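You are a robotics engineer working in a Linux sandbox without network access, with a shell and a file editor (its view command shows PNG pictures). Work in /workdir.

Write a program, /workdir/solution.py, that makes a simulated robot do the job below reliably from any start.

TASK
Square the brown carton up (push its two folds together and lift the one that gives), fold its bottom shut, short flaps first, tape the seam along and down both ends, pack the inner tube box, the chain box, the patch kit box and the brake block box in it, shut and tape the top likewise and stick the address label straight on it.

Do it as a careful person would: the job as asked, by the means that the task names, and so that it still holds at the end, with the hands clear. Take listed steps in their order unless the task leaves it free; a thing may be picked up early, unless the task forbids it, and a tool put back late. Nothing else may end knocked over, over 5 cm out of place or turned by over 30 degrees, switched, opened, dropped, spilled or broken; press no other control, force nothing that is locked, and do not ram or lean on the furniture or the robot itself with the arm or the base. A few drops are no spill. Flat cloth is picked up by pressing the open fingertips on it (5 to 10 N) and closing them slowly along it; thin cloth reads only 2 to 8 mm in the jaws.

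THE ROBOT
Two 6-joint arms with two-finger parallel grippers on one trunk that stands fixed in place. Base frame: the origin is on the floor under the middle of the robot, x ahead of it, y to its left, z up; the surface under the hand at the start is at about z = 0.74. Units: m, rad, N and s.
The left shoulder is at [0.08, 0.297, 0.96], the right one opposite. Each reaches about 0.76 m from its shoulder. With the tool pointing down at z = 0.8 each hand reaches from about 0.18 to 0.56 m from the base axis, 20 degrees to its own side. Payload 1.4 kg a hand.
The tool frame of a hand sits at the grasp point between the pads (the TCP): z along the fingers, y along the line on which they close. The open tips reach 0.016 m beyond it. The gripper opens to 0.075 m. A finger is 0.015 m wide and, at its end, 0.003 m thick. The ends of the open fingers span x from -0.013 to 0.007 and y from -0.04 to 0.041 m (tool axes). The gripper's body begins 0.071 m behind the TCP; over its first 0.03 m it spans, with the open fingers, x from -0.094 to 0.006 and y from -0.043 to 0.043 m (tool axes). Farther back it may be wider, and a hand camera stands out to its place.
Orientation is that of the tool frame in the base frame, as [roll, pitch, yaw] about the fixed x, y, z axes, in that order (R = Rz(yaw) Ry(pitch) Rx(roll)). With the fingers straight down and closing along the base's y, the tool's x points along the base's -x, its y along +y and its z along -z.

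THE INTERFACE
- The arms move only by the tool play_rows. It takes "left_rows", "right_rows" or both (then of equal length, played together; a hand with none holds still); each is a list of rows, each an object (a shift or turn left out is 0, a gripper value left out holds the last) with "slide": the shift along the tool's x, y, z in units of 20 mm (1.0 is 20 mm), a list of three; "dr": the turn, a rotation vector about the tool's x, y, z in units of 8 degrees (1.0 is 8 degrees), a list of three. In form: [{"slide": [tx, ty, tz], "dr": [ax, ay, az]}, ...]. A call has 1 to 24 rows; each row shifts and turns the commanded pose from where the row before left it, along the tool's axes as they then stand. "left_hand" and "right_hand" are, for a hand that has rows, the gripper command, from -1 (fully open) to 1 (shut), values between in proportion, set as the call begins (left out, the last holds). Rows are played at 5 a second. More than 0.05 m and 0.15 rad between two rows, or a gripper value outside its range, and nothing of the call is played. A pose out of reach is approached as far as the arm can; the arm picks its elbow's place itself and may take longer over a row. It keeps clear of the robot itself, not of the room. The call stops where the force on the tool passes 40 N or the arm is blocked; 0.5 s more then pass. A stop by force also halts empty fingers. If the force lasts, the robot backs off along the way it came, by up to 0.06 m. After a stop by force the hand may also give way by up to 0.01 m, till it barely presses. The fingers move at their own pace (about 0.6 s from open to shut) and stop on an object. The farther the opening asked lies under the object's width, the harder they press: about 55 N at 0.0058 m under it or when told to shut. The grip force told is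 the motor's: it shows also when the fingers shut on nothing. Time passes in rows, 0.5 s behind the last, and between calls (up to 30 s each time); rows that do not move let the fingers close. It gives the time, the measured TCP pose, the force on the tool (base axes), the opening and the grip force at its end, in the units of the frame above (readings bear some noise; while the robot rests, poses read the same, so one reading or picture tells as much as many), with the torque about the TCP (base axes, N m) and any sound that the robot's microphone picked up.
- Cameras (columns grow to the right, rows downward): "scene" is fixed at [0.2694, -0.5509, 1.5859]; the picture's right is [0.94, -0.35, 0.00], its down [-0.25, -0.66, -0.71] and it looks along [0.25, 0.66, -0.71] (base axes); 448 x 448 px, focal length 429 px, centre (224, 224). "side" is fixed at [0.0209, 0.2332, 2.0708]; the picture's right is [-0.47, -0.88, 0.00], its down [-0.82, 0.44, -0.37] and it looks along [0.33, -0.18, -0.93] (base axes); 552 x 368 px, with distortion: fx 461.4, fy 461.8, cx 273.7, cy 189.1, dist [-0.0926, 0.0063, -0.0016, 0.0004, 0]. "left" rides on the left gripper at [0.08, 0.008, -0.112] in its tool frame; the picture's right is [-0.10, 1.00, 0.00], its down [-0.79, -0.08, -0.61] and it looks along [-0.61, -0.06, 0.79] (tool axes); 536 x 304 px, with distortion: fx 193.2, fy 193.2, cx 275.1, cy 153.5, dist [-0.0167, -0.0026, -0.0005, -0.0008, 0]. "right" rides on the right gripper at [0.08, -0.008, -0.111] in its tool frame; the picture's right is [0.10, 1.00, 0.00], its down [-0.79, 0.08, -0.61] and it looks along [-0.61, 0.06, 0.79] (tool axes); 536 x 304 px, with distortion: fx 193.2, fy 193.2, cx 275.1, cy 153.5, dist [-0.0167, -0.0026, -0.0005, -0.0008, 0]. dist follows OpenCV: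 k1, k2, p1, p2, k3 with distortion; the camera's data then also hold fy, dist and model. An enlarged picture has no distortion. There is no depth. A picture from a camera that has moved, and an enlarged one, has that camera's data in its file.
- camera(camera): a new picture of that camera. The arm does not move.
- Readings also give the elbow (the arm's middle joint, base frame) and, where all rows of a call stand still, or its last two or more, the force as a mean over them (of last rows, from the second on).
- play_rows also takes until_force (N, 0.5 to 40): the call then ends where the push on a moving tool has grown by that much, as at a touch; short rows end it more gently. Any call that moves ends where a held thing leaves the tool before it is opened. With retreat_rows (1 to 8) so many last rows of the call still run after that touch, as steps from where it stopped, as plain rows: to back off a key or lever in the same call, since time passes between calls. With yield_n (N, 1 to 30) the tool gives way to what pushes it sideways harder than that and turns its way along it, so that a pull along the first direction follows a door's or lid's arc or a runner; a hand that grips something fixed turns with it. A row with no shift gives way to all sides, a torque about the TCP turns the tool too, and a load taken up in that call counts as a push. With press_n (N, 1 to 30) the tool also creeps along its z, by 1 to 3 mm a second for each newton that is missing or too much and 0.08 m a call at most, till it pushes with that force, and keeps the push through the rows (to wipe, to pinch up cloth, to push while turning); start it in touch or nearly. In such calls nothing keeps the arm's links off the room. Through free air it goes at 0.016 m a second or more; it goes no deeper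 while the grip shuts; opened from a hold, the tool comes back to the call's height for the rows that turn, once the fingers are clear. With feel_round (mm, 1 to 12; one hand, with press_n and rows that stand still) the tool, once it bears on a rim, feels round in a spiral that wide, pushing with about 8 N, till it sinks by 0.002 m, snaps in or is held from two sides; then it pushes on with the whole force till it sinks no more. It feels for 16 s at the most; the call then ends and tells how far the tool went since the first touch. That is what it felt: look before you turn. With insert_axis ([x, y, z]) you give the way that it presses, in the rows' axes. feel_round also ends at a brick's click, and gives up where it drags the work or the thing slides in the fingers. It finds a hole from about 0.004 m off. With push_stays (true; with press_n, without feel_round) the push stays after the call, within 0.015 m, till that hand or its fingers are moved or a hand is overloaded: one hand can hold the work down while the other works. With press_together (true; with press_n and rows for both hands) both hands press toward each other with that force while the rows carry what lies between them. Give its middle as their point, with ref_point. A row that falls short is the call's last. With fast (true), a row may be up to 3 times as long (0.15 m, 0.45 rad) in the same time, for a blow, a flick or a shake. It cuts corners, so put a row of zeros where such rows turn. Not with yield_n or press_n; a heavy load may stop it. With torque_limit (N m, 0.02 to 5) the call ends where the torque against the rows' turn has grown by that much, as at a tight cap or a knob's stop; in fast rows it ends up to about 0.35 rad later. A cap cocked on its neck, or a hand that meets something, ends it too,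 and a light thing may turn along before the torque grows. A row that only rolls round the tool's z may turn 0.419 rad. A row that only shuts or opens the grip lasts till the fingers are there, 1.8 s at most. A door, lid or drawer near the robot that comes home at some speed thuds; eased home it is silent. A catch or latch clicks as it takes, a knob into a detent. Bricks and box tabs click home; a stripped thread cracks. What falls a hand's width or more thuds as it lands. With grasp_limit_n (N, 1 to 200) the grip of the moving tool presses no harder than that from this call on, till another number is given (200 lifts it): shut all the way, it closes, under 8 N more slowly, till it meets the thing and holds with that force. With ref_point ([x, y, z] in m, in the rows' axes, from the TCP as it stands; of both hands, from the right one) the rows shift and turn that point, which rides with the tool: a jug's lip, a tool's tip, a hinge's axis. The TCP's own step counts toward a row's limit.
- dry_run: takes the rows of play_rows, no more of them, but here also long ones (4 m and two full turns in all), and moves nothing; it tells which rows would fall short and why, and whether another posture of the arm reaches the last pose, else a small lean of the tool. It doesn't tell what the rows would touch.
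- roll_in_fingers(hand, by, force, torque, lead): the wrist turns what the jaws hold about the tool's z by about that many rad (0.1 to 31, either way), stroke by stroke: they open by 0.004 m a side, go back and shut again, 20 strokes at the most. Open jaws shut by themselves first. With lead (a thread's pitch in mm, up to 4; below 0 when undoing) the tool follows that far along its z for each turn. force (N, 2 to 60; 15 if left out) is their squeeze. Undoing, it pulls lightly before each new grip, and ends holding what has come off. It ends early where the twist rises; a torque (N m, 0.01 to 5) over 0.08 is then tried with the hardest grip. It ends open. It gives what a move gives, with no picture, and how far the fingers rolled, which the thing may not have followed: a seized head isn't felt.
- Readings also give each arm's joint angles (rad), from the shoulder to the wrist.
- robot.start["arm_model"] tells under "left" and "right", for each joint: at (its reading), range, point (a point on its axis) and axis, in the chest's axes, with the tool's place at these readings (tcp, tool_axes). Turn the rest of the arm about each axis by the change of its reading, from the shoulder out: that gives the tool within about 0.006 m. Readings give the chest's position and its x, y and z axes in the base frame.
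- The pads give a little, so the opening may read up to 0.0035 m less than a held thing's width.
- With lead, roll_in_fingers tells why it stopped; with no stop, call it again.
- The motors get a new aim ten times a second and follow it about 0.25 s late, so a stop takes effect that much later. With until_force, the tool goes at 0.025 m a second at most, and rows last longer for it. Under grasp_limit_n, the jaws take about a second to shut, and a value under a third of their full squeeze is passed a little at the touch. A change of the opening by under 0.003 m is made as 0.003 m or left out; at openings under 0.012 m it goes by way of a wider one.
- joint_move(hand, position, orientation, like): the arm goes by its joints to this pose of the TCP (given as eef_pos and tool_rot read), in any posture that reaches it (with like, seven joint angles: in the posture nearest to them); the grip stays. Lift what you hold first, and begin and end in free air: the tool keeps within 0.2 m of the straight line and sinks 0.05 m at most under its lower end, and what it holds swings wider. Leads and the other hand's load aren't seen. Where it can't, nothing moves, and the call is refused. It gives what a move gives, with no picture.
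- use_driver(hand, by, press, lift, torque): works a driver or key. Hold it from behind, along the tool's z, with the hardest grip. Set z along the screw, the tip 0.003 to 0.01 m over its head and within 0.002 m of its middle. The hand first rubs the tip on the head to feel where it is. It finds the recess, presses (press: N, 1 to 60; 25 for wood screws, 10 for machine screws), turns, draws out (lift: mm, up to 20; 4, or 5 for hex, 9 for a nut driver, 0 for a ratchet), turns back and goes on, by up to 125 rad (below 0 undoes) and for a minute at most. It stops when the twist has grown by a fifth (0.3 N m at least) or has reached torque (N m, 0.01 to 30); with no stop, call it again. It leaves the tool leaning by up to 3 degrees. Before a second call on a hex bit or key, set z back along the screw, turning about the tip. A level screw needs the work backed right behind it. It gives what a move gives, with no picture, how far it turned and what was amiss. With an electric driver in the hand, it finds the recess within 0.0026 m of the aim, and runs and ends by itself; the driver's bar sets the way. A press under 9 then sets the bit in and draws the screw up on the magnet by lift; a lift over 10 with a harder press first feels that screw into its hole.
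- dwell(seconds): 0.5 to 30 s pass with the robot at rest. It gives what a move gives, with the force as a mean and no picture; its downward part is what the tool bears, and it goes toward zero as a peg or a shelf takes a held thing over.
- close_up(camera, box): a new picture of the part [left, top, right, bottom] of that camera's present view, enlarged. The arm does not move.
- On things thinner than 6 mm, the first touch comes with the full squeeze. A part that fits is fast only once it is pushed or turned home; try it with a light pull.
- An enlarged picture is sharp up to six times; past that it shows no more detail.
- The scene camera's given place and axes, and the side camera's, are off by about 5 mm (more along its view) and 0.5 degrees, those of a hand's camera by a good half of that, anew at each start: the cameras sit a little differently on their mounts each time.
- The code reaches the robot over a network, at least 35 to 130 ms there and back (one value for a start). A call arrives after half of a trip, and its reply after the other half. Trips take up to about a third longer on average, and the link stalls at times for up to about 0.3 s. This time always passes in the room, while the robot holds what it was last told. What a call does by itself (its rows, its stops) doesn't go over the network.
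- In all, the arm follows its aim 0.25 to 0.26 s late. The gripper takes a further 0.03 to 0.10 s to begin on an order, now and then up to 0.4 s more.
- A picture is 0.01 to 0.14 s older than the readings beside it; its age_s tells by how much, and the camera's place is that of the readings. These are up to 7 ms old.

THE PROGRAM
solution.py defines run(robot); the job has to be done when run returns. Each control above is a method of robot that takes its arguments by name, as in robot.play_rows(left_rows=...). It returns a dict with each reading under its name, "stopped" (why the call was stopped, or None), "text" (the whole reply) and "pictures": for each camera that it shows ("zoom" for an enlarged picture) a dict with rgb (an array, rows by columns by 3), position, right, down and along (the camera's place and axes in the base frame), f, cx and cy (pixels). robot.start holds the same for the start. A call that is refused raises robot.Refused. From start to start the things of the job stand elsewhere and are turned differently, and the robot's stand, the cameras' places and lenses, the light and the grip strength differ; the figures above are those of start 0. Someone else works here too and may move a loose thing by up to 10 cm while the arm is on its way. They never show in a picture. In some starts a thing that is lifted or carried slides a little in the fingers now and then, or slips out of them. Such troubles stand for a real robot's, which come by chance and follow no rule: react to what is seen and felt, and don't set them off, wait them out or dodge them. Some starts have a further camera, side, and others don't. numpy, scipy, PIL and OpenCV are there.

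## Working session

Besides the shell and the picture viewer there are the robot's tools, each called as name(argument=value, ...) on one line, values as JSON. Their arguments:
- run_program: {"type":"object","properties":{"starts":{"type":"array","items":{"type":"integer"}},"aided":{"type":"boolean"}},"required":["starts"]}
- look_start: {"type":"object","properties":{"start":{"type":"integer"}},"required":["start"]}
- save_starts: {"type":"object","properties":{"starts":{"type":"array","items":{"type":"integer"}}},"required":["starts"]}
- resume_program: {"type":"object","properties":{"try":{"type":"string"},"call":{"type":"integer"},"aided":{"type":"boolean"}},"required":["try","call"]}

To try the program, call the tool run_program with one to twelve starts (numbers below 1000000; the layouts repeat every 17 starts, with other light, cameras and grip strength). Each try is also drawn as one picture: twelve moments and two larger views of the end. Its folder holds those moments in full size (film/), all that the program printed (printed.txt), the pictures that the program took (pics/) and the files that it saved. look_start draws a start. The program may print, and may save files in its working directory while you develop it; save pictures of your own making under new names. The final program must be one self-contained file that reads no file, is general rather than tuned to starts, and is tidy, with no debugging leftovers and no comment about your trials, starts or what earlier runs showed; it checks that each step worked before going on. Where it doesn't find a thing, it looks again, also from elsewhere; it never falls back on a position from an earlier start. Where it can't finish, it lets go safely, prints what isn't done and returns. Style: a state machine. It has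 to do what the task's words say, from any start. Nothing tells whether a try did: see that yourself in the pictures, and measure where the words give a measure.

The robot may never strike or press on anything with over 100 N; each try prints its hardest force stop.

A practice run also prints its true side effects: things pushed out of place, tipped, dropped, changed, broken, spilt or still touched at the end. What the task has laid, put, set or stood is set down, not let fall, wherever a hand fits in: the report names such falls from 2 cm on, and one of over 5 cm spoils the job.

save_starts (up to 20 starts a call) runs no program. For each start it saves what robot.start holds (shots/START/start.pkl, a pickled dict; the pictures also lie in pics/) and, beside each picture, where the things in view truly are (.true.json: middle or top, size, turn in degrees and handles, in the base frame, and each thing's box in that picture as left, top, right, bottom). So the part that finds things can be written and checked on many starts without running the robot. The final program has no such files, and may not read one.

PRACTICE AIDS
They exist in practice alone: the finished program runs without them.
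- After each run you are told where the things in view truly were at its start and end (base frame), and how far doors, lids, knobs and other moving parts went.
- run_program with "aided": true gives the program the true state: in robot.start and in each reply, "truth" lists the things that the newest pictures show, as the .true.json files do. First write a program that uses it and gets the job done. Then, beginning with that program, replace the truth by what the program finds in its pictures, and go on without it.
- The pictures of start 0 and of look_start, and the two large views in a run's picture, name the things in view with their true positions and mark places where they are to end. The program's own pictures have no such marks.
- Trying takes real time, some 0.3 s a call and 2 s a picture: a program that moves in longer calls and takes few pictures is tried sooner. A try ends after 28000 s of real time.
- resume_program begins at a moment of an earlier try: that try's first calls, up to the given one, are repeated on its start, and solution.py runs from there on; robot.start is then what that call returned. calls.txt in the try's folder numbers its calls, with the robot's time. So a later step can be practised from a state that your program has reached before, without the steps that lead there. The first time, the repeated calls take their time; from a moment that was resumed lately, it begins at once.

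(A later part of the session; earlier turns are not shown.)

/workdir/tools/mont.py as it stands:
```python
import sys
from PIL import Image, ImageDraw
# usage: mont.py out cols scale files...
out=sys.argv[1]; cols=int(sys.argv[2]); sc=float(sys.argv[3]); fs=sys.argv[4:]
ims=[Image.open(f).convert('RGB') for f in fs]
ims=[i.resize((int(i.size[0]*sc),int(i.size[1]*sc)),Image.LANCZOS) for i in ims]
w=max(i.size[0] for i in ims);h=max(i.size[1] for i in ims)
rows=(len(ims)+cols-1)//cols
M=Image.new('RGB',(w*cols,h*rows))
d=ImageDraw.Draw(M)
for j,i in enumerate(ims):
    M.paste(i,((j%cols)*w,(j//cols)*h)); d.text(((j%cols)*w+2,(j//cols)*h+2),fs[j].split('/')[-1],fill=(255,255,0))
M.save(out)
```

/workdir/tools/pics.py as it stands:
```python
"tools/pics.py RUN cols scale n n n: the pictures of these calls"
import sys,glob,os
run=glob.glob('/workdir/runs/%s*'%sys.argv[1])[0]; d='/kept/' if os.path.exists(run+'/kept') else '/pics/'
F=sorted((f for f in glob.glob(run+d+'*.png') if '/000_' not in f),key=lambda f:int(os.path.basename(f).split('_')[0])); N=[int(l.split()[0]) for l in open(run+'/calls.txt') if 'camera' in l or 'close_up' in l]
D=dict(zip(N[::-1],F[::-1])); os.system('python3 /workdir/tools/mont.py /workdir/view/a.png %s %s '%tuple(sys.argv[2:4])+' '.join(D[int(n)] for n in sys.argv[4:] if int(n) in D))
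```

View /workdir/view/a.png

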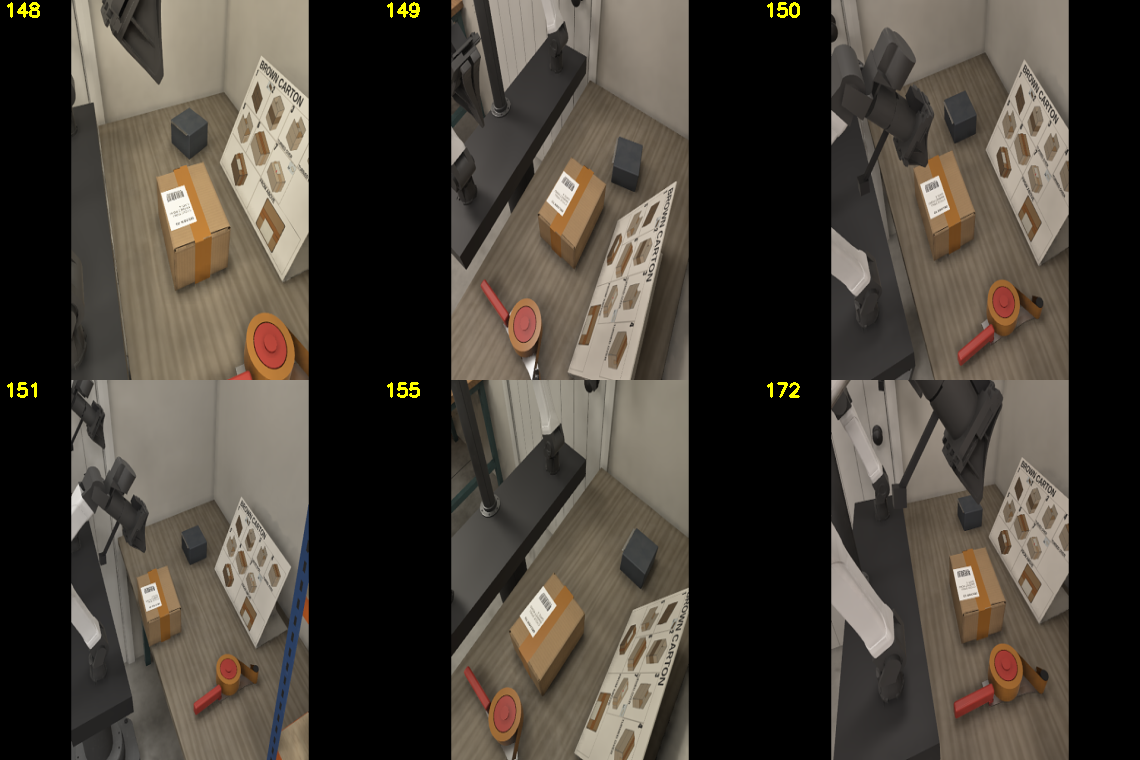

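```bash
cd /workdir; sed -n 22,66p runs/131_start148/log.txt | cut -c1-190; echo; sed -n 196,212p runs/131_start172/log.txt | cut -c1-190
```

```text
#192 carry carton 0.401 -0.091 0.871 u96 z-1.00 th94  | off 3 slr 7.21/0.10 0s -5 +2 -1 yaw-0.2 th+0 B0-4 
=== #192 true_up t=327 cpu=68 
#207 true_up carton 0.401 -0.090 0.871 u96 z-1.00 th94  | off 1 slr 3.46/0.04 0s -5 +1 -1 yaw-0.4 th+0  
#216 true_up carton 0.405 -0.098 0.871 u91 z-1.00 th90  | off 12 slr 3.62/0.03 0s -4 +2 -1 yaw-0.4 th-0 T3-3 
=== #216 true_up t=374 cpu=73 
#228 true_up carton 0.405 -0.098 0.871 u91 z-1.00 th90 T1=2 T3=-3 | off 2 slr 3.70/0.06 0s -4 +1 -1 yaw-0.6 th+0  
#237 true_up carton 0.405 -0.103 0.871 u91 z-1.00 th90 T1=2 T3=-3 | off 15 slr 3.69/0.05 0s -4 +1 -1 yaw-0.6 th-0  
=== #237 fold_short_flaps t=397 cpu=77 
#248 fold_short_flaps carton 0.405 -0.103 0.871 u91 z-1.00 th90 T1=3 | off 3 slr 6.54/0.07 0s -6 +1 -1 yaw+0.1 th-0 B1-3 B3+3 
#252 fold_short_flaps carton 0.407 -0.103 0.871 u91 z-1.00 th88 B0=15 T1=2 B2=17 | off 6 slr 6.30/0.11 0s -6 -3 -1 yaw-0.9 th+1 B0-5 B3+4 <<<<8
#258 confirm carton 0.406 -0.103 0.871 u91 z-1.00 th88 B0=63 B2=109 | off 6 slr 6.94/0.15 1s -4 +1 -1 yaw-0.3 th+0 T1+4 
#269 confirm carton 0.405 -0.104 0.871 u91 z-1.00 th88 B0=103 B2=102 | off 2 slr 8.49/0.03 0s -5 +2 -1 yaw-0.2 th+0 B0-8 T1+3 B1-3 B3+3 
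=== #269 fold_long_flaps t=446 cpu=82 
PRINT fold_long_flaps: no posture serves to bend a flap
TROUBLE no posture serves to bend a flap #269 ['fold_long_flaps:2590', 'pinch:2569', 'approach:2219', '<lambda>:2569', 'best_of:653']
pinch_plan right 7594 of 8: 0:[ 0.48 -0.1   0.96] sph7/50 -16mm; 3:arm sph37/50 -0mm; 3:arm* sph11/50 -2mm; 4:arm sph13/50 -0mm; 4:arm* sph11/50 -5mm; 5:[ 0.4  -0.21  0.87] sph20/50 -4mm
=== #269 take_stock t=446 cpu=82 
#299 take_stock carton 0.401 -0.105 0.871 u90 z-1.00 th87 B0=63 T1=3 B2=62 | off 8 lslr 19.17/0.48 5s -8 -1 -1 yaw+0.4 th-0 B3+5 <<<<9
#299 take_stock carton 0.401 -0.105 0.871 u90 z-1.00 th87 B0=63 T1=3 B2=62 | off 0 lslr 18.85/0.47 2s -8 -2 -1 yaw+0.4 th-0 B0+4 B3+4 <<<<9
#299 take_stock gun [ 0.346 -0.509  0.769] 22 | off 5 lslr 2.72/0.00 0s  
#299 take_stock inner tube box [0.352 0.193 0.761] -149 | off 7 lslr 4.05/0.04 0s -4 +4 +0 yaw-3.8 <<<<11
#299 take_stock chain box [0.262 0.334 0.755] -80 | off 3 lslr 3.47/0.34 1s -4 +6 +0 yaw-2.5 <<<<11
#299 take_stock patch kit box [0.405 0.367 0.752] -90 | off 3 lslr 2.79/0.07 0s -2 +1 +0 yaw-1.5 
#299 take_stock brake block box [0.552 0.13  0.755] -92 | off 9 lslr 1.42/0.08 0s -4 +0 +0 yaw+3.2 <<<<9
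=== #299 fold_short_flaps t=520 cpu=96 
#310 fold_short_flaps carton 0.402 -0.105 0.871 u90 z-1.00 th87 B0=63 T1=3 B2=62 | off 5 slr 6.69/0.07 0s -5 +1 -1 yaw-0.3 th+0  
#314 fold_short_flaps carton 0.402 -0.105 0.871 u90 z-1.00 th88 B0=73 T1=3 B2=68 | off 1 slr 7.39/0.15 1s -6 -0 -1 yaw-0.4 th+0 B1-3 
#319 confirm carton 0.402 -0.105 0.871 u90 z-1.00 th88 B0=80 T1=2 B2=109 | off 2 slr 7.80/0.13 0s -5 +1 -1 yaw-0.6 th+1 B0-22 <<<<22
#329 confirm carton 0.401 -0.105 0.871 u91 z-1.00 th88 B0=102 B2=102 | off 2 slr 8.32/0.03 0s -5 +2 -1 yaw-0.4 th+1 B0-7 B3+3 
=== #329 fold_long_flaps t=571 cpu=101 
#338 pinch carton 0.401 -0.105 0.871 u91 z-1.00 th88 T0=-2 B0=102 B2=102 | off 2 slr 8.12/0.09 0s -5 +1 -1 yaw-0.7 th-0  
#346 fold_long_flaps carton 0.397 -0.105 0.872 u90 z-1.00 th88 T0=-3 B0=87 B1=64 B2=89 | off 4 slr 2.92/0.43 1s -5 +0 -2 yaw-0.2 th+0 B0+5 B3+4 
#353 pinch carton 0.397 -0.105 0.872 u90 z-1.00 th88 T0=-3 B0=87 B1=64 B2=89 | off 44 slr 1.67/0.25 1s -11 +18 -2 yaw-14.7 th+0  <<<<43
#361 pinch carton 0.397 -0.105 0.872 u90 z-1.00 th88 T0=-3 B0=87 B1=64 B2=89 | off 44 slr 2.74/0.42 1s -3 +1 -2 yaw-0.2 th+0 T0-4 B0-4 
PRINT fold_long_flaps: the carton is not to be seen
TROUBLE the carton is not to be seen #361 ['fold_long_flaps:2596', 'pinch:2569', 'approach:2223', 'find:2031']
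l [0.33  0.03  1.028] err [ 0  1 -1] dq [-0.  -0.3  0.2 -1.1 -0.6 -0.8] F [ 1.4 -1.2  1.5] w 0.0344
r [ 0.424 -0.172  0.946] err [-1 -1  1] dq [ 0.1  0.4 -0.  -0.9  0.4 -0.1] F [0.2 1.  0.3] w 0.0028
=== #361 take_stock t=618 cpu=105 
#395 take_stock carton 0.393 -0.105 0.871 u89 z-1.00 th88 T0=-3 B0=82 B1=36 B2=88 | off 41 lslr 17.48/0.37 3s -5 +0 -1 yaw-0.2 th+0 B3+4 
#395 take_stock carton 0.393 -0.105 0.871 u89 z-1.00 th88 B0=82 T1=2 B1=36 B2=88 | off 0 lslr 17.28/0.34 0s -5 +0 -1 yaw-0.2 th+0 B3+4 
#395 take_stock gun [ 0.343 -0.467  0.769] -42 | off 154 lslr 0.55/0.10 1s  
#395 take_stock inner tube box [0.353 0.194 0.761] -150 | off 3 lslr 2.78/0.04 0s -3 +5 +0 yaw-4.9 <<<<13
#395 take_stock chain box [0.262 0.334 0.755] -80 | off 1 lslr 2.81/0.26 0s -4 +6 +0 yaw-2.7 <<<<11
#395 take_stock patch kit box [0.403 0.369 0.752] -90 | off 3 lslr 2.70/0.15 1s -4 +3 +0 yaw-0.8 

   roll #947 [ 0.122  0.008 20.     0.    -1.   ] [120.   1.   9.]
   roll #948 [ 0.134 -0.015 20.     0.     0.   ] [134.   2. -20.]
   #949 None ['heard: rip, snap, rip']
   roll #949 [ 0.126 -0.06  26.     0.     0.   ] [131.   0. -69.]
   #953 None ['heard: snap']
#959 held gun slid [-58.  -3.   4.] [ 0.2 27.5  2.3] -13 -8 +9 yaw-0.7 tilt-4.9 | +21 +18 -49 yaw+1.8 tilt+22.4 |
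PRINT tape_far_end: no posture serves to put the gun down
TROUBLE no posture serves to put the gun down #959 ['tape_far_end:2715', 'put_down:2273', 'best_of:653']
taping_plan right 14454 of 14: 4:[0.02 0.   0.88] sph58/61 -0mm; 4:trunk* sph58/61 -3mm; 5:joints[ 72  99  14 -24 -73 -97]; 5:[0.02 0.   0.88] sph59/61 -25mm; 5:trunk* sph58/61 -32mm; 6:join
taping_plan right 14449 of 14: 5:joints[ 72  97  14 -24 -73 -93]; 5:[0.02 0.   0.88] sph58/61 -20mm; 5:trunk* sph58/61 -26mm; 6:joints[ 73  97  14 -24 -73 -95]; 6:[0.02 0.   0.88] sph58/61 -
=== #959 take_stock t=1480 cpu=188 
#964 held gun slid [-0. -0.  1.] [ 0.  -0.1 -0.5] +37 +27 -28 yaw+1.1 tilt-21.0 | +38 +26 -27 yaw+0.7 tilt-21.1 |
   felt 16.8
#979 put_down gun [ 0.378 -0.399  0.769] 36 | off 51 sr 2.36/0.04 0s -8 -7 +0 yaw-0.2 <<<<11
#1005 take_stock carton 0.397 -0.089 0.792 u86 z1.00 th88 T0=90 B0=90 T1=90 B1=90 T2=90 B2=90 T3=90 B3=90 | off 1 lslr 14.90/0.21 0s -0 -0 +0 yaw-0.4 th-0  
#1005 take_stock gun [ 0.382 -0.394  0.769] 36 | off 7 lslr 7.36/0.10 0s -4 -1 +0 yaw-0.0 
=== #1005 lay_gun_ready t=1556 cpu=191 
```

```bash
cd /workdir; ls kept/131_start172 2>/dev/null | awk -F_ '$1>945 && $1<966' | tr '\n' ' '; python3 tools/pics.py 131_start172 3 0.7 958 959 963 964; for r in runs/13[01]_* runs/125_* runs/118_*; do echo "$r: $(grep -A8 'roll #.*-0.06 ' $r/log.txt | grep -E 'roll #.*-0.06 |snap|held gun' | sed -E 's/.*roll #[0-9]* \[ *0.126 *-0.06 *([0-9]*).*\] \[(.*)\]/\n  s\1 [\2]/; s/.*heard: (.*).\]/\1/; s/.*held gun slid \[.*\] \[(.*)\].*\|.*(tilt.*) \|/\2/' | tr '\n' ' ' | tr -s ' ')"; done
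```

```text
runs/130_start143:  s6 [130. 2. -65.] snap tilt-0.2 s26 [132. 8. -65.] snap tilt+19.8 tilt-18.9 s26 [130. 9. -65.] snap tilt+0.4 
runs/130_start144:  s6 [130. -0. -64.] snap tilt+0.6 s26 [133. -1. -63.] snap tilt+0.8 
runs/130_start145:  s6 [128. 1. -61.] snap tilt+0.0 s6 [128. 8. -63.] snap tilt+0.1 s31 [128. 3. -62.] snap tilt+2.5 
runs/130_start146:  s6 [130. -0. -68.] snap tilt+0.9 s26 [135. -1. -70.] snap tilt+1.7 
runs/130_start155:  s6 [132. -3. -67.] snap tilt+2.5 
runs/131_start148:  s6 [130. -2. -63.] snap tilt-2.3 s26 [133. -1. -63.] snap tilt-0.5 
runs/131_start149:  s6 [129. 0. -61.] snap tilt+1.6 s26 [128. 0. -64.] snap tilt-0.3 
runs/131_start150:  s6 [130. 0. -68.] snap tilt+1.2 s31 [130. 0. -67.] snap tilt+0.2 
runs/131_start151:  s6 [128. -1. -66.] snap tilt-0.2 s26 [129. -1. -65.] snap tilt-0.3 
runs/131_start155:  s6 [132. -5. -68.] snap tilt+2.6 s26 [132. -1. -70.] snap tilt+2.3 
runs/131_start172:  s6 [130. 0. -69.] snap tilt-0.7 s26 [131. 0. -69.] snap tilt+22.4 tilt-21.1 
runs/125_start134:  s6 [134. -0. -62.] snap tilt-0.4 s26 [131. 2. -62.] snap tilt+0.1 
runs/125_start135:  s6 [130. -4. -58.] snap tilt+1.2 s26 [132. -4. -52.] snap tilt+1.4 
runs/125_start137: 
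runs/125_start138:  s6 [129. 1. -61.] snap tilt+1.0 s6 [129. 8. -67.] snap tilt+1.0 
runs/125_start139:  s6 [128. 1. -63.] snap tilt+0.3 s26 [130. 5. -65.] snap tilt+0.6 
runs/125_start140:  s6 [128. 2. -64.] snap tilt+1.1 s31 [131. -1. -63.] snap tilt+0.0 
runs/125_start141:  s6 [128. 3. -63.] snap tilt+0.7 s26 [133. -0. -67.] snap tilt+1.1 
runs/125_start142:  s6 [132. 1. -64.] snap tilt+0.2 s26 [129. 3. -61.] snap tilt+0.6 
runs/118_start123:  s6 [129. -3. -66.] snap tilt-0.3 s21 [129. 1. -64.] snap tilt-0.7 
runs/118_start124: 
runs/118_start126:  s26 [129. 1. -69.] snap tilt-0.0 s26 [131. -1. -68.] snap tilt-0.1 
runs/118_start128:  s6 [130. -0. -64.] snap tilt+2.1 s26 [128. 6. -52.] snap tilt+1.3 s21 [130. 6. -55.] snap tilt+1.7 
runs/118_start129:  s1 [131. -3. -58.] snap tilt+1.3 s26 [135. -3. -66.] snap tilt+3.5 
runs/118_start131:  s16 [129. 1. -66.] snap tilt+0.7 s26 [131. 8. -66.] snap tilt+0.1 
runs/118_start132:  s6 [131. 1. -65.] snap tilt+0.5 s21 [130. 5. -66.] snap tilt-0.9 
runs/118_start136:  s11 [129. 3. -60.] snap tilt-0.3 s31 [130. 5. -60.] snap tilt-0.6 
runs/118_start164:  s6 [131. -3. -66.] snap tilt-1.3 s21 [129. -1. -65.] snap tilt+1.3 
```

View /workdir/view/a.png

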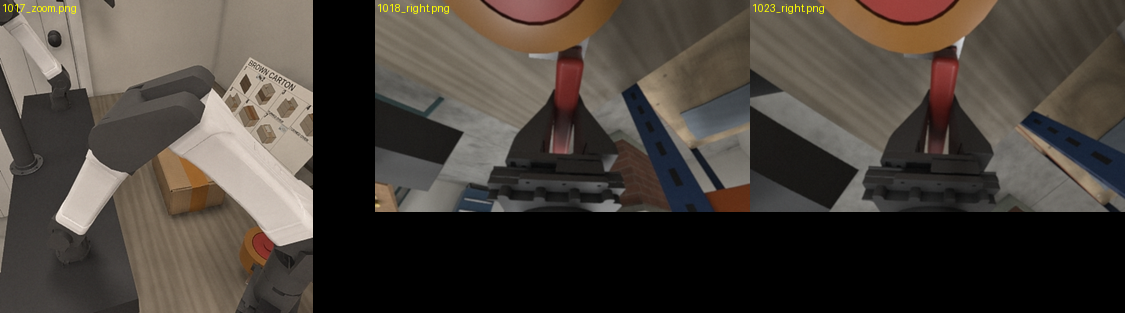

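```bash
cd /workdir; cat src/55_eyes.py
```

```text
# ---------------------------------------------------------------- finding things

def alone(block):
    return [block]


def gun_reds(gun):
    """The gun's handle, and its hub as a twelve-sided disc."""
    hub = [Block(ROLL + 0.025 * UP, turn(UP, angle), vec(0.0345, 0.0092, 0.0002)) for angle in range(0, 180, 30)]
    return [moved(part, ORIGIN, gun) for part in hub + [Block(HANDLE, LEVEL, HANDLE_HALF - vec(0.002, 0.0005, 0.001))]]


def box_look(**colours):
    return Look(alone, evidence(white=0, plaster=0, dark=0, **colours), printed=True)


LOOKS = {'carton': Look(Carton.blocks, evidence(card=1, tape=1, dark=0, white=0, red=0, orange=0, yellow=0, green=0, blue=0), True),
         'gun': Look(gun_reds, evidence(red=1, dark=0, white=0, tape=0, orange=0)),
         'sign': Look(alone, evidence(white=1, dark=0, plaster=0, card=0, tape=0)),
         'feeder': Look(alone, evidence(dark=1, white=0)),
         'label': Look(alone, evidence(white=1, plaster=0, dark=-0.5)),
         'table': Look(alone, evidence(**{**dict.fromkeys(PALETTE, 0), 'wood': 1, 'plaster': -1, 'white': -1})),
         'inner tube box': box_look(blue=1),
         'chain box': box_look(yellow=1, tape=0, card=-0.3),
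         'patch kit box': box_look(green=1),
         'brake block box': box_look(orange=1, tape=0.8, red=0, card=0)}

# How freely a thing shifts (m) and turns (degrees) in a fit, and how far it is sought.
ON_TABLE = vec(0.02, 0.02, 0, 0, 0, 8)
GUN_IN_HAND, BOX_IN_HAND = vec(0.005, 0.002, 0.005, 1, 5, 2), vec(0.004, 0.002, 0.004, 0.5, 1, 0.5)
NEARBY, TUMBLED, ANYWHERE = vec(0.13, 0.13, 50), vec(0.13, 0.13, 180), vec(0.3, 0.58, 180)
WORKSPACE = vec(0.42, -0.05, TABLE)
SLIP = 0.014        # by how much a hold may seem to change although nothing has slid
TAPE_GAIN = 0.12    # how much warmer in colour tape is than card, at least
# The spots on the end walls and the seam where tape is looked for, in the lid's frame, and which way each faces.
TAPE_SPOTS = np.array([(along, 0, 0.002) for along in np.linspace(-0.103, 0.103, 21)]
                      + [(side * 0.115, 0, -depth) for side in (-1, 1) for depth in (0.01, 0.02, 0.03, 0.04)])
TAPE_FACES = np.array([UP if z > 0 else np.sign(x) * AHEAD for x, _, z in TAPE_SPOTS])
HALVES = {'feeder': FEEDER_HALF, 'gun': GUN_HALF, **{name: slot.half for name, slot in SLOTS.items()}}


class Sighting(namedtuple('Sighting', 'thing support doubt')):
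    """A pose of a thing, and how much of the pictures speaks for it and against it, in whole views of it."""

    def worth(self):
        return self.support - 2 * self.doubt

    def trusted(self, least=0.25, share=0.6):
        return self.support > least and self.doubt < share * self.support


def nudged(thing, x):
    """A thing shifted and turned by six numbers; for the carton, nine more bend its corner and its flaps."""
    centre, axes = thing.centre + x[:3], rotation(x[3:6] * DEG) @ thing.axes
    if isinstance(thing, Block):
        return thing._replace(centre=centre, axes=axes)
    corner, *bends = np.r_[x[6:], np.zeros(9)]
    carton = thing.changed(centre, axes, thing.corner + corner)
    return (carton if carton.upper_end() else carton.resting()).changed(
        flaps={key: min(angle + bend, 90 if key[0] in LONG_SIDES else 130) for (key, angle), bend in zip(thing.flaps.items(), bends)})


def scan(look, guess, pictures, reach):
    """The pose, within a reach of the guess, at which a thing and the pixels of its colour overlap best."""
    random = np.random.default_rng(0)
    blocks = look.parts(guess)
    areas = vec(*map(face_area, blocks))
    points = np.array([blocks[i].centre - guess.centre + blocks[i].axes @ (blocks[i].half * np.sin(random.uniform(-1.3, 1.3, 3)))
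                       for i in random.choice(len(blocks), 90, p=areas / areas.sum())])
    moves = random.uniform(-1, 1, (6000, 3)) * reach
    for strictness, step in ((0, 1), (0.5, 0.6), (1, 0.3), (2, 0.15), (2, 0)):
        places = guess.centre + moves[:, None] * vec(1, 1, 0) + points @ turn(UP, -moves[:, 2])
        seen = (picture.evidence_at(places) for picture in pictures)
        votes = sum(np.where(part > 0, part, strictness * part).mean(1) for part in seen)
        if not look.printed:    # other things share the colours of the boxes
            votes += sum(2 * picture.explained(blocks, guess.centre, moves) for picture in pictures)
        moves = np.repeat(moves[np.argsort(-votes)[:30]], 40, 0)
        moves += random.normal(0, step, moves.shape) * np.minimum(reach, (0.012, 0.012, 15))
    return nudged(guess, vec(*moves[0, :2], 0, 0, 0, moves[0, 2]))


def appraise(look, thing, pictures, point):
    """Weigh a pose by the colours within it; since glare washes these out, a clear outline counts as one more view."""
    parts = look.parts(thing)
    support, doubt = sum(picture.agreement(parts, point) for picture in pictures) / max(map(face_area, parts))
    outlined = not look.creased and any(picture.match(parts, 0.003, False).share > 0.75 for picture in pictures)
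    return Sighting(thing, support + outlined, doubt)


def locate(look, guesses, pictures, others, spread, reach):
    """The best sighting of a thing in some pictures: near one of the guesses, or else within reach of them."""
    def refined(guess):
        reaches = (0.022, 0.012, 0.007, 0.004) if look.creased else (0.012, 0.008, 0.005, 0.003)
        x = fit(lambda x: look.parts(nudged(guess, x)), spread, pictures, reaches, look.creased)
        return appraise(look, nudged(guess, x), pictures, guesses[0].centre)

    for picture in pictures:
        picture.attend(look, others)
    near = max(map(refined, guesses), key=Sighting.worth)
    if near.support > 0.5 and near.doubt < 0.02 * near.support:
        return near
    return max([near] + [refined(scan(look, guess, pictures, reach)) for guess in guesses], key=Sighting.worth)


def flat_carton_in(pictures):
    flat = Carton(WORKSPACE, axes_from(AHEAD, LEFT), 2).resting()
    return locate(LOOKS['carton'], [flat], pictures, TRUNK, ON_TABLE, vec(0.25, 0.35, 60)).thing


def play_of(carton):
    """How far the carton's pose, corner and flaps are likely to be from what is expected."""
    if carton.corner < 45:
        return np.r_[ON_TABLE, 6, np.full(8, 0.5)]
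    covered = {end: min(carton.flaps[side, end] for side in LONG_SIDES) > 80 for end in (TOP, BOTTOM)}
    return np.r_[ON_TABLE, 1 if max(carton.flaps.values()) > 80 else 6,
                 [0 if covered[end] and side in SHORT_SIDES or carton.wall(side).axes[2, 0] < -0.95
                  else 12 if end == carton.upper_end() else 4 for side, end in carton.flaps]]


def locate_carton(guesses, pictures, others, reach):
    look, spread = LOOKS['carton'], play_of(guesses[0])
    sighting = locate(look, guesses, pictures, others, spread, reach)
    if sighting.doubt > 0.1 * sighting.support and guesses[0].is_loose() and guesses[0].corner > 45:
        askew = [nudged(guesses[0], np.r_[np.zeros(6), change]) for change in (-30, 25)]
        sighting = max(sighting, locate(look, askew, pictures, others, spread, reach), key=Sighting.worth)
    if sighting.thing.is_shut(58):
        # Tape and print pass for the edge of a raised flap, so only the outline can tell that a flap is up.
        shut = appraise(look, sighting.thing.bent(range(4), 90), pictures, guesses[0].centre)
        if shut.worth() > sighting.worth() - 0.02 * len(pictures) * guesses[0].is_shut():
            return shut
    return sighting


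def with_flaps_found(carton, pictures):
    """The standing carton with each upper flap that shows at the angle which the pictures favour, whatever was expected."""
    def merit(bent):
        seen, (flap,) = appraise(LOOKS['carton'], bent, pictures, carton.centre), bent.upper_flaps([side])
        return 60 * (seen.support - seen.doubt) + sum(picture.sharpness(flap, bent.blocks()) for picture in pictures)

    for side in LONG_SIDES + SHORT_SIDES:
        if side in LONG_SIDES or not carton.is_shut(45):
            carton = max((carton.bent([side], angle) for angle in range(-10, 91, 5)), key=merit)
    return carton


def slid(hold, x):
    return hold._replace(point=hold.point + hold.axes @ x[:3], axes=hold.axes @ rotation(x[3:] * DEG))


def slip_between(a, b):
    return apart(Block(*a[:3]), Block(*b[:3]))


def pose_held(arm, hold, thing):
    return moved(ORIGIN._replace(half=thing.half), Block(*hold[:3]), Block(*arm.measured(hold.at)[:3]))


def locate_held(arm, name, holds, thing, pictures, others):
    """The hold that fits some pictures best, near the first of the given ones or else near one of the others."""
    def parts(hold):
        return LOOKS[name].parts(pose_held(arm, hold, thing))

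    def refined(hold):
        found = slid(hold, fit(lambda x: parts(slid(hold, x)), spread, pictures, (0.012, 0.008, 0.005, 0.003), False))
        return Sighting(found, *sum(picture.agreement(parts(found), centre) for picture in pictures))

    spread, centre = GUN_IN_HAND if name == 'gun' else BOX_IN_HAND, pose_held(arm, holds[0], thing).centre
    for picture in pictures:
        picture.attend(LOOKS[name], others)
    near, *slipped = map(refined, holds)
    return max([near._replace(support=1.05 * near.support)] + slipped, key=Sighting.worth).thing


class Eyes:
    """Takes the pictures, and keeps the world up to date with them."""

    def __init__(self, hands, world):
        self.hands, self.world = hands, world
        data = hands.robot.start['pictures']
        self.cameras = {None: Camera('scene', data['scene']), **{arm: Camera(arm.name, data[arm.name], arm) for arm in hands.arms}}
        self.first = {arm: Picture(camera, data[camera.name], hands) for arm, camera in self.cameras.items()}
        self.learn_tints(self.first.values())
        self.surveyed = False

    def learn_tints(self, pictures):
        for camera in self.cameras.values():
            camera.tint = tint_of(np.vstack([picture.colours[::4, ::4].reshape(-1, 3)
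                                             for picture in pictures if picture.camera is camera]))
        for picture in pictures:
            picture.shares = None

    def shoot(self, arm=None):
        camera = self.cameras[arm]
        return Picture(camera, self.hands.robot.camera(camera=camera.name)['pictures'][camera.name], self.hands)

    def close_up(self, point, radius):
        """An enlarged picture by the scene camera of what lies round a point."""
        whole = self.first[None]
        pixel, depth = whole.project(point)
        half = min(radius * whole.focal[0] / depth, whole.size.min() / 2)
        pixel = np.clip(pixel, half, whole.size - half)
        reply = self.hands.robot.close_up(camera='scene', box=np.r_[pixel - half, pixel + half].astype(int).tolist())
        return Picture(self.cameras[None], reply['pictures']['zoom'], self.hands)

    def viewpoints(self, arm, point, blocks, count, direction=-UP):
        """Aims from which a hand's camera looks at a point, as unlike each other as can be."""
        lens = self.cameras[arm].mount
        index, across, distance = grid(np.arange(len(ATTITUDES)), (-0.45, 0, 0.45), (0.25, 0.33))
        sight = unit(np.outer(across, AHEAD) + vec(0, -0.3, 1)) @ lens.axes.T
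        aims = Aim(point, ATTITUDES[index], lens.centre + distance[:, None] * sight)
        aims = pick(aims, dot(aims.axes, sight[:, None]) @ unit(direction) > 0.72)
        blocks = [block._replace(margin=block.margin + 0.01) for block in blocks]
        q, cost = posture_costs(arm, Stage(aims, blocks, 0, self.hands.spheres_of_other(arm)))
        cost += np.maximum(0.27 - arm.chain(q).position[:, 0], 0) * 50
        q, chosen = q[cost < min(cost.min() + 0.5, TIGHT)], [arm.solve(arm.aim)]
        for _ in range(min(count, len(q))):
            chosen.append(q[np.argmax(np.min([norm((q - other) * LEVERS) for other in chosen], 0))])
        for i in range(1, len(chosen)):
            chosen[i:] = sorted(chosen[i:], key=lambda other: np.abs(other - chosen[i - 1]).max())
        return [arm.aim_of(q) for q in chosen[1:]]

    def shoot_from(self, arm, aim, blocks):
        """A picture by a hand's camera from an aim, or from as near to it as the arm gets."""
        with suppress(Trouble):
            self.hands.travel(arm, aim, blocks)
        return self.shoot(arm)

    def calibrate(self, carton, pictures):
        """Find how the arms and cameras are off, from pictures of a carton that lay still; give its pose."""
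        def model(x):
            for arm, part in zip(self.hands.arms, x[6:24].reshape(2, 9)):
                taught = arm.joints(vec(0.35, 0.2 * arm.side, 0.85), DOWN)
                arm.offset, arm.shift = part[:6], part[6:] + arm.chain(taught).position - arm.chain(taught + part[:6]).position
            for camera, part in zip(self.cameras.values(), x[24:].reshape(3, 6)):
                camera.error = part
            for picture in pictures:
                picture.place()
            return nudged(carton, x[:6]).blocks()

        arm_spread = np.r_[vec(0.8, 0.6, 0.7, 3, 2, 3) * DEG, 0.004, 0.004, 0.004]
        scene_spread, hand_spread = np.r_[0.006, 0.006, 0.01, [0.5 * DEG] * 3], np.r_[0.003, 0.003, 0.006, [0.3 * DEG] * 3]
        spread = np.r_[ON_TABLE, arm_spread, arm_spread, scene_spread, hand_spread, hand_spread]
        x = fit(model, spread, pictures, (0.06, 0.045, 0.03, 0.02, 0.012, 0.007, 0.004, 0.003), False)
        model(x)
        for arm in self.hands.arms:
            arm.aim = arm.aim_of(arm.true_joints(arm.wanted - arm.trim))
        return nudged(carton, x[:6])

    def survey(self):
        """Look at the flat carton from many sides, to learn both where things are and how the arms are off."""
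        pictures = list(self.first.values())
        for arm in self.hands.arms:
            self.hands.travel(arm, arm.raised(), [block for block in UNSEEN if clearance(*arm.spheres(arm.read), [block]) > 0])
        self.take_in(pictures + self.look_round((2 * flat_carton_in(pictures).centre + WORKSPACE) / 3, UNSEEN, 8))

    def take_in(self, pictures):
        """Calibrate, and find everything; twice over, since things hide each other."""
        things = self.world.things
        self.learn_tints(pictures)
        things['carton'] = self.calibrate(flat_carton_in(pictures), pictures)
        middle = self.find_table(pictures)
        sign = Block(vec(self.world.table_edge + 0.52, things['carton'].centre[1], TABLE + 0.131), turn(LEFT, 35), SIGN_HALF)
        things['sign'] = self.sight('sign', [sign], pictures, vec(0.07, 0.2, 20)).thing
        for name, half in HALVES.items():
            things[name] = self.sight(name, [Block(middle + half[2] * UP, LEVEL, half)], pictures, ANYWHERE).thing
        for name in ('carton', *HALVES):
            self.seek(name, [things[name]], pictures)
        feeder = things['feeder'].centre
        label = self.seek('label', [Block(vec(*feeder[:2], LABEL_HEIGHT), LEVEL, LABEL_HALF)], pictures, vec(0.05, 0.05, 180))
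        if (feeder - label.centre) @ label.axes[:, 0] < 0:
            things['label'] = label._replace(axes=turn(UP, 180) @ label.axes)
        self.surveyed = True

    def find_table(self, pictures):
        """Find the table's front edge and the walls at its ends, in a map of where wood shows; give its middle."""
        xs, ys = np.arange(-0.1, 1.2, 0.005), np.arange(-1.1, 0.9, 0.005)
        points = np.stack(np.broadcast_arrays(xs[:, None], ys, TABLE), -1)
        for picture in pictures:
            picture.attend(LOOKS['table'], self.world.carton.blocks() + TRUNK)
        seen = np.array([picture.evidence_at(points) for picture in pictures])
        wood = seen.sum(0) / (np.abs(seen).sum(0) + 1)
        sums = cv2.matchTemplate(np.float32(wood), np.ones(np.rint(TABLE_SIZE / 0.005).astype(int), np.float32), cv2.TM_CCORR)
        front, right = np.unravel_index(sums.argmax(), sums.shape)
        self.world.table_edge = xs[front]
        self.world.walls = [Block(vec(0, ys[right] + beyond, 1), LEVEL, vec(1.5, 0.1, 1), margin)
                            for beyond, margin in ((-0.1, 0), (TABLE_SIZE[1] + 0.1, 0.04))]
        return vec(*(vec(xs[front], ys[right]) + TABLE_SIZE / 2), TABLE)

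    def look_round(self, point, blocks, count):
        """Pictures of what lies round a point, from several places by each hand that is free; it ends raised."""
        hands, pictures = self.hands, []
        hands.travel(hands.right, hands.right.raised(), blocks)
        for arm in [arm for arm in hands.arms if not arm.aim.force.any()]:
            for i, aim in enumerate(self.viewpoints(arm, point, blocks, count)):
                pictures += [self.shoot_from(arm, aim, blocks)] + [self.close_up(point, 0.3) for _ in range(i % 4 == 0)]
            hands.travel(arm, arm.raised(), blocks)
        return pictures + [self.shoot()]

    def glance(self, point, radius):
        """Pictures of what lies round a point, by the cameras that have it in view from where they are."""
        pictures = [self.close_up(point, radius)]
        for arm in self.hands.arms:
            lens = moved(self.cameras[arm].mount, ORIGIN, Block(*arm.measured()[:3]))
            x, y, z = (point - lens.centre) @ lens.axes
            if max(abs(x) - 1.4 * z, abs(y) - 0.8 * z) < radius / 3:
                pictures.append(self.shoot(arm))
        return pictures

    def sight(self, name, guesses, pictures, reach=NEARBY):
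        others = self.world.screens(name, *['carton'] * (name == 'label'))
        if name == 'carton':
            return locate_carton(guesses, pictures, others, reach)
        return locate(LOOKS[name], guesses, pictures, others, ON_TABLE, reach)

    def find(self, name, *expected):
        """Find a thing where it is expected or was last seen, or near there, without moving; a surprise takes more proof."""
        guesses = expected or [self.world.things[name]]
        sighting = self.sight(name, guesses, self.glance(guesses[0].centre, 0.28 if name in ('carton', 'gun') else 0.17))
        surprise = min(apart(guess, sighting.thing) for guess in guesses)
        if not sighting.trusted(0.25 if surprise > 0.008 else 0.08, 0.15 if surprise > 0.03 and name == 'carton' else 0.6):
            raise Trouble(f'the {name} is not to be seen')
        self.world.things[name] = sighting.thing
        return sighting.thing

    def confirm(self, expected, within=0.025):
        """Find the carton after work that should have left it in its place."""
        carton = self.find('carton', expected)
        if apart(carton, expected) > within:
            raise Trouble('the carton did not stay in its place')
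        return carton

    def find_held(self, arm, name, hold, thing):
        """A hold as the pictures show it; of the gun, the hand's own camera tells best, unless it has slipped far."""
        holds, others = [hold], self.world.screens()
        if name == 'gun':
            holds = [slid(hold, vec(0, 0, 0, 0, angle, 0)) for angle in (0, -26, -13, 13, 26)]
            found = locate_held(arm, name, holds, thing, [self.shoot(arm)], others)
            if slip_between(hold, found) < SLIP:
                return found
            holds = [shifted(hold, along * AHEAD) for along in (0, 0.02, -0.02, -0.04, -0.06) for hold in holds]
        return locate_held(arm, name, holds, thing, self.glance(pose_held(arm, hold, thing).centre, 2 * thing.half[0]), others)

    def tape_gains(self, picture):
        """By how much the spots that are to be taped are warmer in colour than the card beside them."""
        lid = self.world.carton.lid()
        points = lid.centre + (TAPE_SPOTS[:, None] + np.outer((-0.05, -0.008, 0.008, 0.05), LEFT)) @ lid.axes.T
        facing = dot(unit(picture.pose.centre - points), (TAPE_FACES @ lid.axes.T)[:, None])
        picture.attend(LOOKS['carton'], self.world.screens('carton'))
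        pixels, depth = picture.project(points)
        warmth = picture.sample(picture.colours[..., 0], pixels) - picture.camera.tint[0]
        warmth = np.where(picture.shows(pixels, depth) & (facing > 0.25), np.maximum(warmth, -0.15), np.nan)
        return np.nan_to_num(warmth[:, 1:3].min(1) - np.fmax(warmth[:, 0], warmth[:, 3]))

    def tape_shows(self):
        """At which of its spots tape is to be seen; the hands look where need be, clear of flaps that may have risen."""
        hands, carton = self.hands, self.world.carton
        blocks = self.world.everything() + sprung_back(carton).blocks()
        shows = self.tape_gains(self.close_up(carton.centre, 0.2)) > TAPE_GAIN
        for arm in hands.arms:
            out = arm.side * carton.along()
            for aim in self.viewpoints(arm, carton.lid().centre + LENGTH / 2 * out, blocks, 3, -out - 0.8 * UP):
                if not shows.all():
                    shows |= self.tape_gains(self.shoot_from(arm, aim, blocks)) > TAPE_GAIN
            hands.travel(arm, arm.raised(), blocks)
        return shows

    def seek(self, name, guesses, pictures, reach=NEARBY):
        """Find a thing in these pictures; failing that, look from above where it was, then all over the table."""
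        sighting = self.sight(name, guesses, pictures, reach)
        for point in (guesses[0].centre, WORKSPACE + 0.3 * LEFT, WORKSPACE - 0.3 * LEFT):
            if not sighting.trusted():
                pictures = self.look_round(point, self.world.everything(), 2)
                sighting = self.sight(name, [nudged(guess, np.r_[(point - guess.centre)[:2], np.zeros(4)]) for guess in guesses],
                                      pictures, reach + vec(0.12, 0.12, 0))
        if name == 'carton' and sighting.thing.upper_end() and not sighting.thing.is_shut():
            sighting = self.sight(name, [with_flaps_found(sighting.thing, pictures)], pictures)
        if not sighting.trusted():
            raise Trouble(f'the {name} is nowhere to be found')
        self.world.things[name] = sighting.thing
        return sighting.thing
```

```bash
cd /workdir; cat exp/replay.py | head -60; cat exp/see.py; OMP_NUM_THREADS=1 python3 exp/see.py 131_start148 "[346,353]" 0.2 330
```

```text
import sys,time,pickle,glob,json,os
exec(''.join(open(f).read() for f in sorted(glob.glob('/workdir/src/*.py'))+['/workdir/exp/dev.py']))
def draw(p,blocks,reach=None,creased=True,rgb=None,k=1):
    im=np.uint8(np.dstack([np.clip(p.image*60+128,0,255)]*3)) if rgb is None else rgb[...,::-1].copy(); im=cv2.resize(im,None,fx=k,fy=k)
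    pts=edges_of(blocks)[0]; u,d=p.project(pts); ok=p.shows(u,d)&(d<p.depths(u,blocks)+.002)
    cv=cv2.resize(np.uint8(p.arms.reshape(int(np.ceil(p.size[0]/4)),-1).T<2),im.shape[1::-1],interpolation=0); im[...,0]=np.where(cv,150,im[...,0])
    for a in u[ok]: cv2.circle(im,tuple(np.int32((a+.5)*k)),1,(0,0,255),-1)
    if reach:
        for a in p.match(blocks,reach,creased).pixels: cv2.circle(im,tuple(np.int32((a+.5)*k)),0,(0,255,0),-1)
    return im
def show(ims,cols,scale=1):
    h,w=max(i.shape[0] for i in ims),max(i.shape[1] for i in ims); M=np.zeros((h*-(-len(ims)//cols),w*cols,3),np.uint8)
    for j,i in enumerate(ims): M[j//cols*h:j//cols*h+i.shape[0],j%cols*w:j%cols*w+i.shape[1]]=i
    cv2.imwrite('/workdir/view/a.png',cv2.resize(M,None,fx=scale,fy=scale,interpolation=cv2.INTER_AREA))
class Rb: pass
def load_survey(path):
    R,T,T0=pickle.load(open(path,'rb')); r=Rb(); r.start={**R[0][2],'pictures':{n:d for n,d,_ in R[:3]}}; H=Hands(r); W=World(); E=Eyes(H,W); cams={c.name:c for c in E.cameras.values()}; P=[]
    for n,d,rep in R: H.note(rep); P.append(Picture(cams[n],d,H)); P[-1].rgb=cv2.undistort(d['rgb'],np.r_[np.c_[np.diag(P[-1].focal),P[-1].middle],[UP]],np.array(d.get('dist',np.zeros(5))))
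    E.learn_tints(P); return E,P,T
exec(open('/workdir/exp/aid.py').read())
def records(run):
    run=glob.glob('/workdir/runs/%s*'%run)[0]; out=[]
    with open(run+'/finds.pkl','rb') as f:
        while f.peek(1): out.append(dict(pickle.load(f),run=run))
    return out
@lru_cache(None)
def pic_files(run):
    F=sorted((f for f in glob.glob(run+'/kept/*.png') if '/000_' not in f),key=lambda f:int(os.path.basename(f).split('_')[0])); N=[int(l.split()[0]) for l in open(run+'/calls.txt') if 'camera' in l or 'close_up' in l]
    for l in open(run+'/log.txt'):
        if ' refused ' in l: k=int(l.split()[0][1:]); N=[n+(n>=k) for n in N]
    return dict(zip(N[::-1],F[::-1]))
def scene_of(rec):
    r=rich(rec); H=Hands.__new__(Hands); H.left,H.right=H.arms=tuple(r['arms']); now=[a.read for a in H.arms]; H.sounds=''; H.note(dict(r['pictures'][0][3],text='')); E=eyes_from(r['eyes'],H,r['world']); cams={c.name:c for c in E.cameras.values()}; P=[]
    for name,n,d,rep in r['pictures']:
        H.note(dict(rep,text='')); f=pic_files(r['run'])[n] if n else r['run']+'/kept/000_%s.png'%name; rgb=cv2.imread(f)[...,::-1]; p=Picture(cams[name],dict(d,rgb=rgb),H)
        p.rgb=cv2.undistort(rgb,np.r_[np.c_[np.diag(p.focal),p.middle],[UP]],np.array(d.get('dist',np.zeros(5)))); P.append(p)
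    for a,q in zip(H.arms,now): a.read=q
    return r,E,P
PAINT=np.uint8([(90,150,200),(60,80,100),(170,170,170),(255,255,255),(0,0,0),(255,80,0),(0,200,0),(0,255,255),(0,0,255),(200,0,200),(0,128,255)])
def crop(p,im,X,rad,n=170):
    u,d=p.project(X); h=rad*p.focal[0]/d; k=n/2/h; return cv2.warpAffine(im,np.array([[k,0,n/2-k*u[0]],[0,k,n/2-k*u[1]]]),(n,n),flags=cv2.INTER_LINEAR),lambda q:(q-u)*k+n/2
def detail(p,X,rad,models,n=170):
    a,f=crop(p,p.rgb[...,::-1].copy(),X,rad,n); b,_=crop(p,PAINT[p.shares.argmax(0)],X,rad,n)
    for B,c in zip(models,((0,0,255),(0,255,0))):
        u,d=p.project(edges_of(B)[0])
        for q in f(u[p.shows(u,d)&(d<p.depths(u,B)+.002)]): cv2.circle(a,tuple(np.int32(q+.5)),int(n>250),c,-1)
    return a,b
exec(open('/workdir/exp/replay.py').read())
A=[];B=[]
for rec in records(sys.argv[1]):
    if rec['n'] not in eval(sys.argv[2]) or rec['kind']!='sight' or len(sys.argv)>5 and sys.argv[5] not in rec['name']: continue
    r,E,P=scene_of(rec); s=E.sight(r['name'],r['guesses'],P,*r['args']); t=true_thing(r['truth'],r['name'],r['guesses'][0]); L=LOOKS[r['name']]
    print(r['n'],s[1:],t and errors(r['name'],s.thing,t))
    for p in P:
        a,b=detail(p,(t or s.thing).centre,float(sys.argv[3]),[L.parts(s.thing)],int(sys.argv[4])); A.append(a);B.append(b)
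show(A+B,len(A))
346 (np.float64(2.9230731858555465), np.float64(0.4269705422254293)) ('-5 +0 -2 yaw-0.2 th+0 B0+5 B3+4', np.float64(5.43858553025636))
353 (np.float64(1.667717660731067), np.float64(0.24630869954785933)) ('-11 +18 -2 yaw-14.7 th+0 ', np.float64(43.24229590225879))
```

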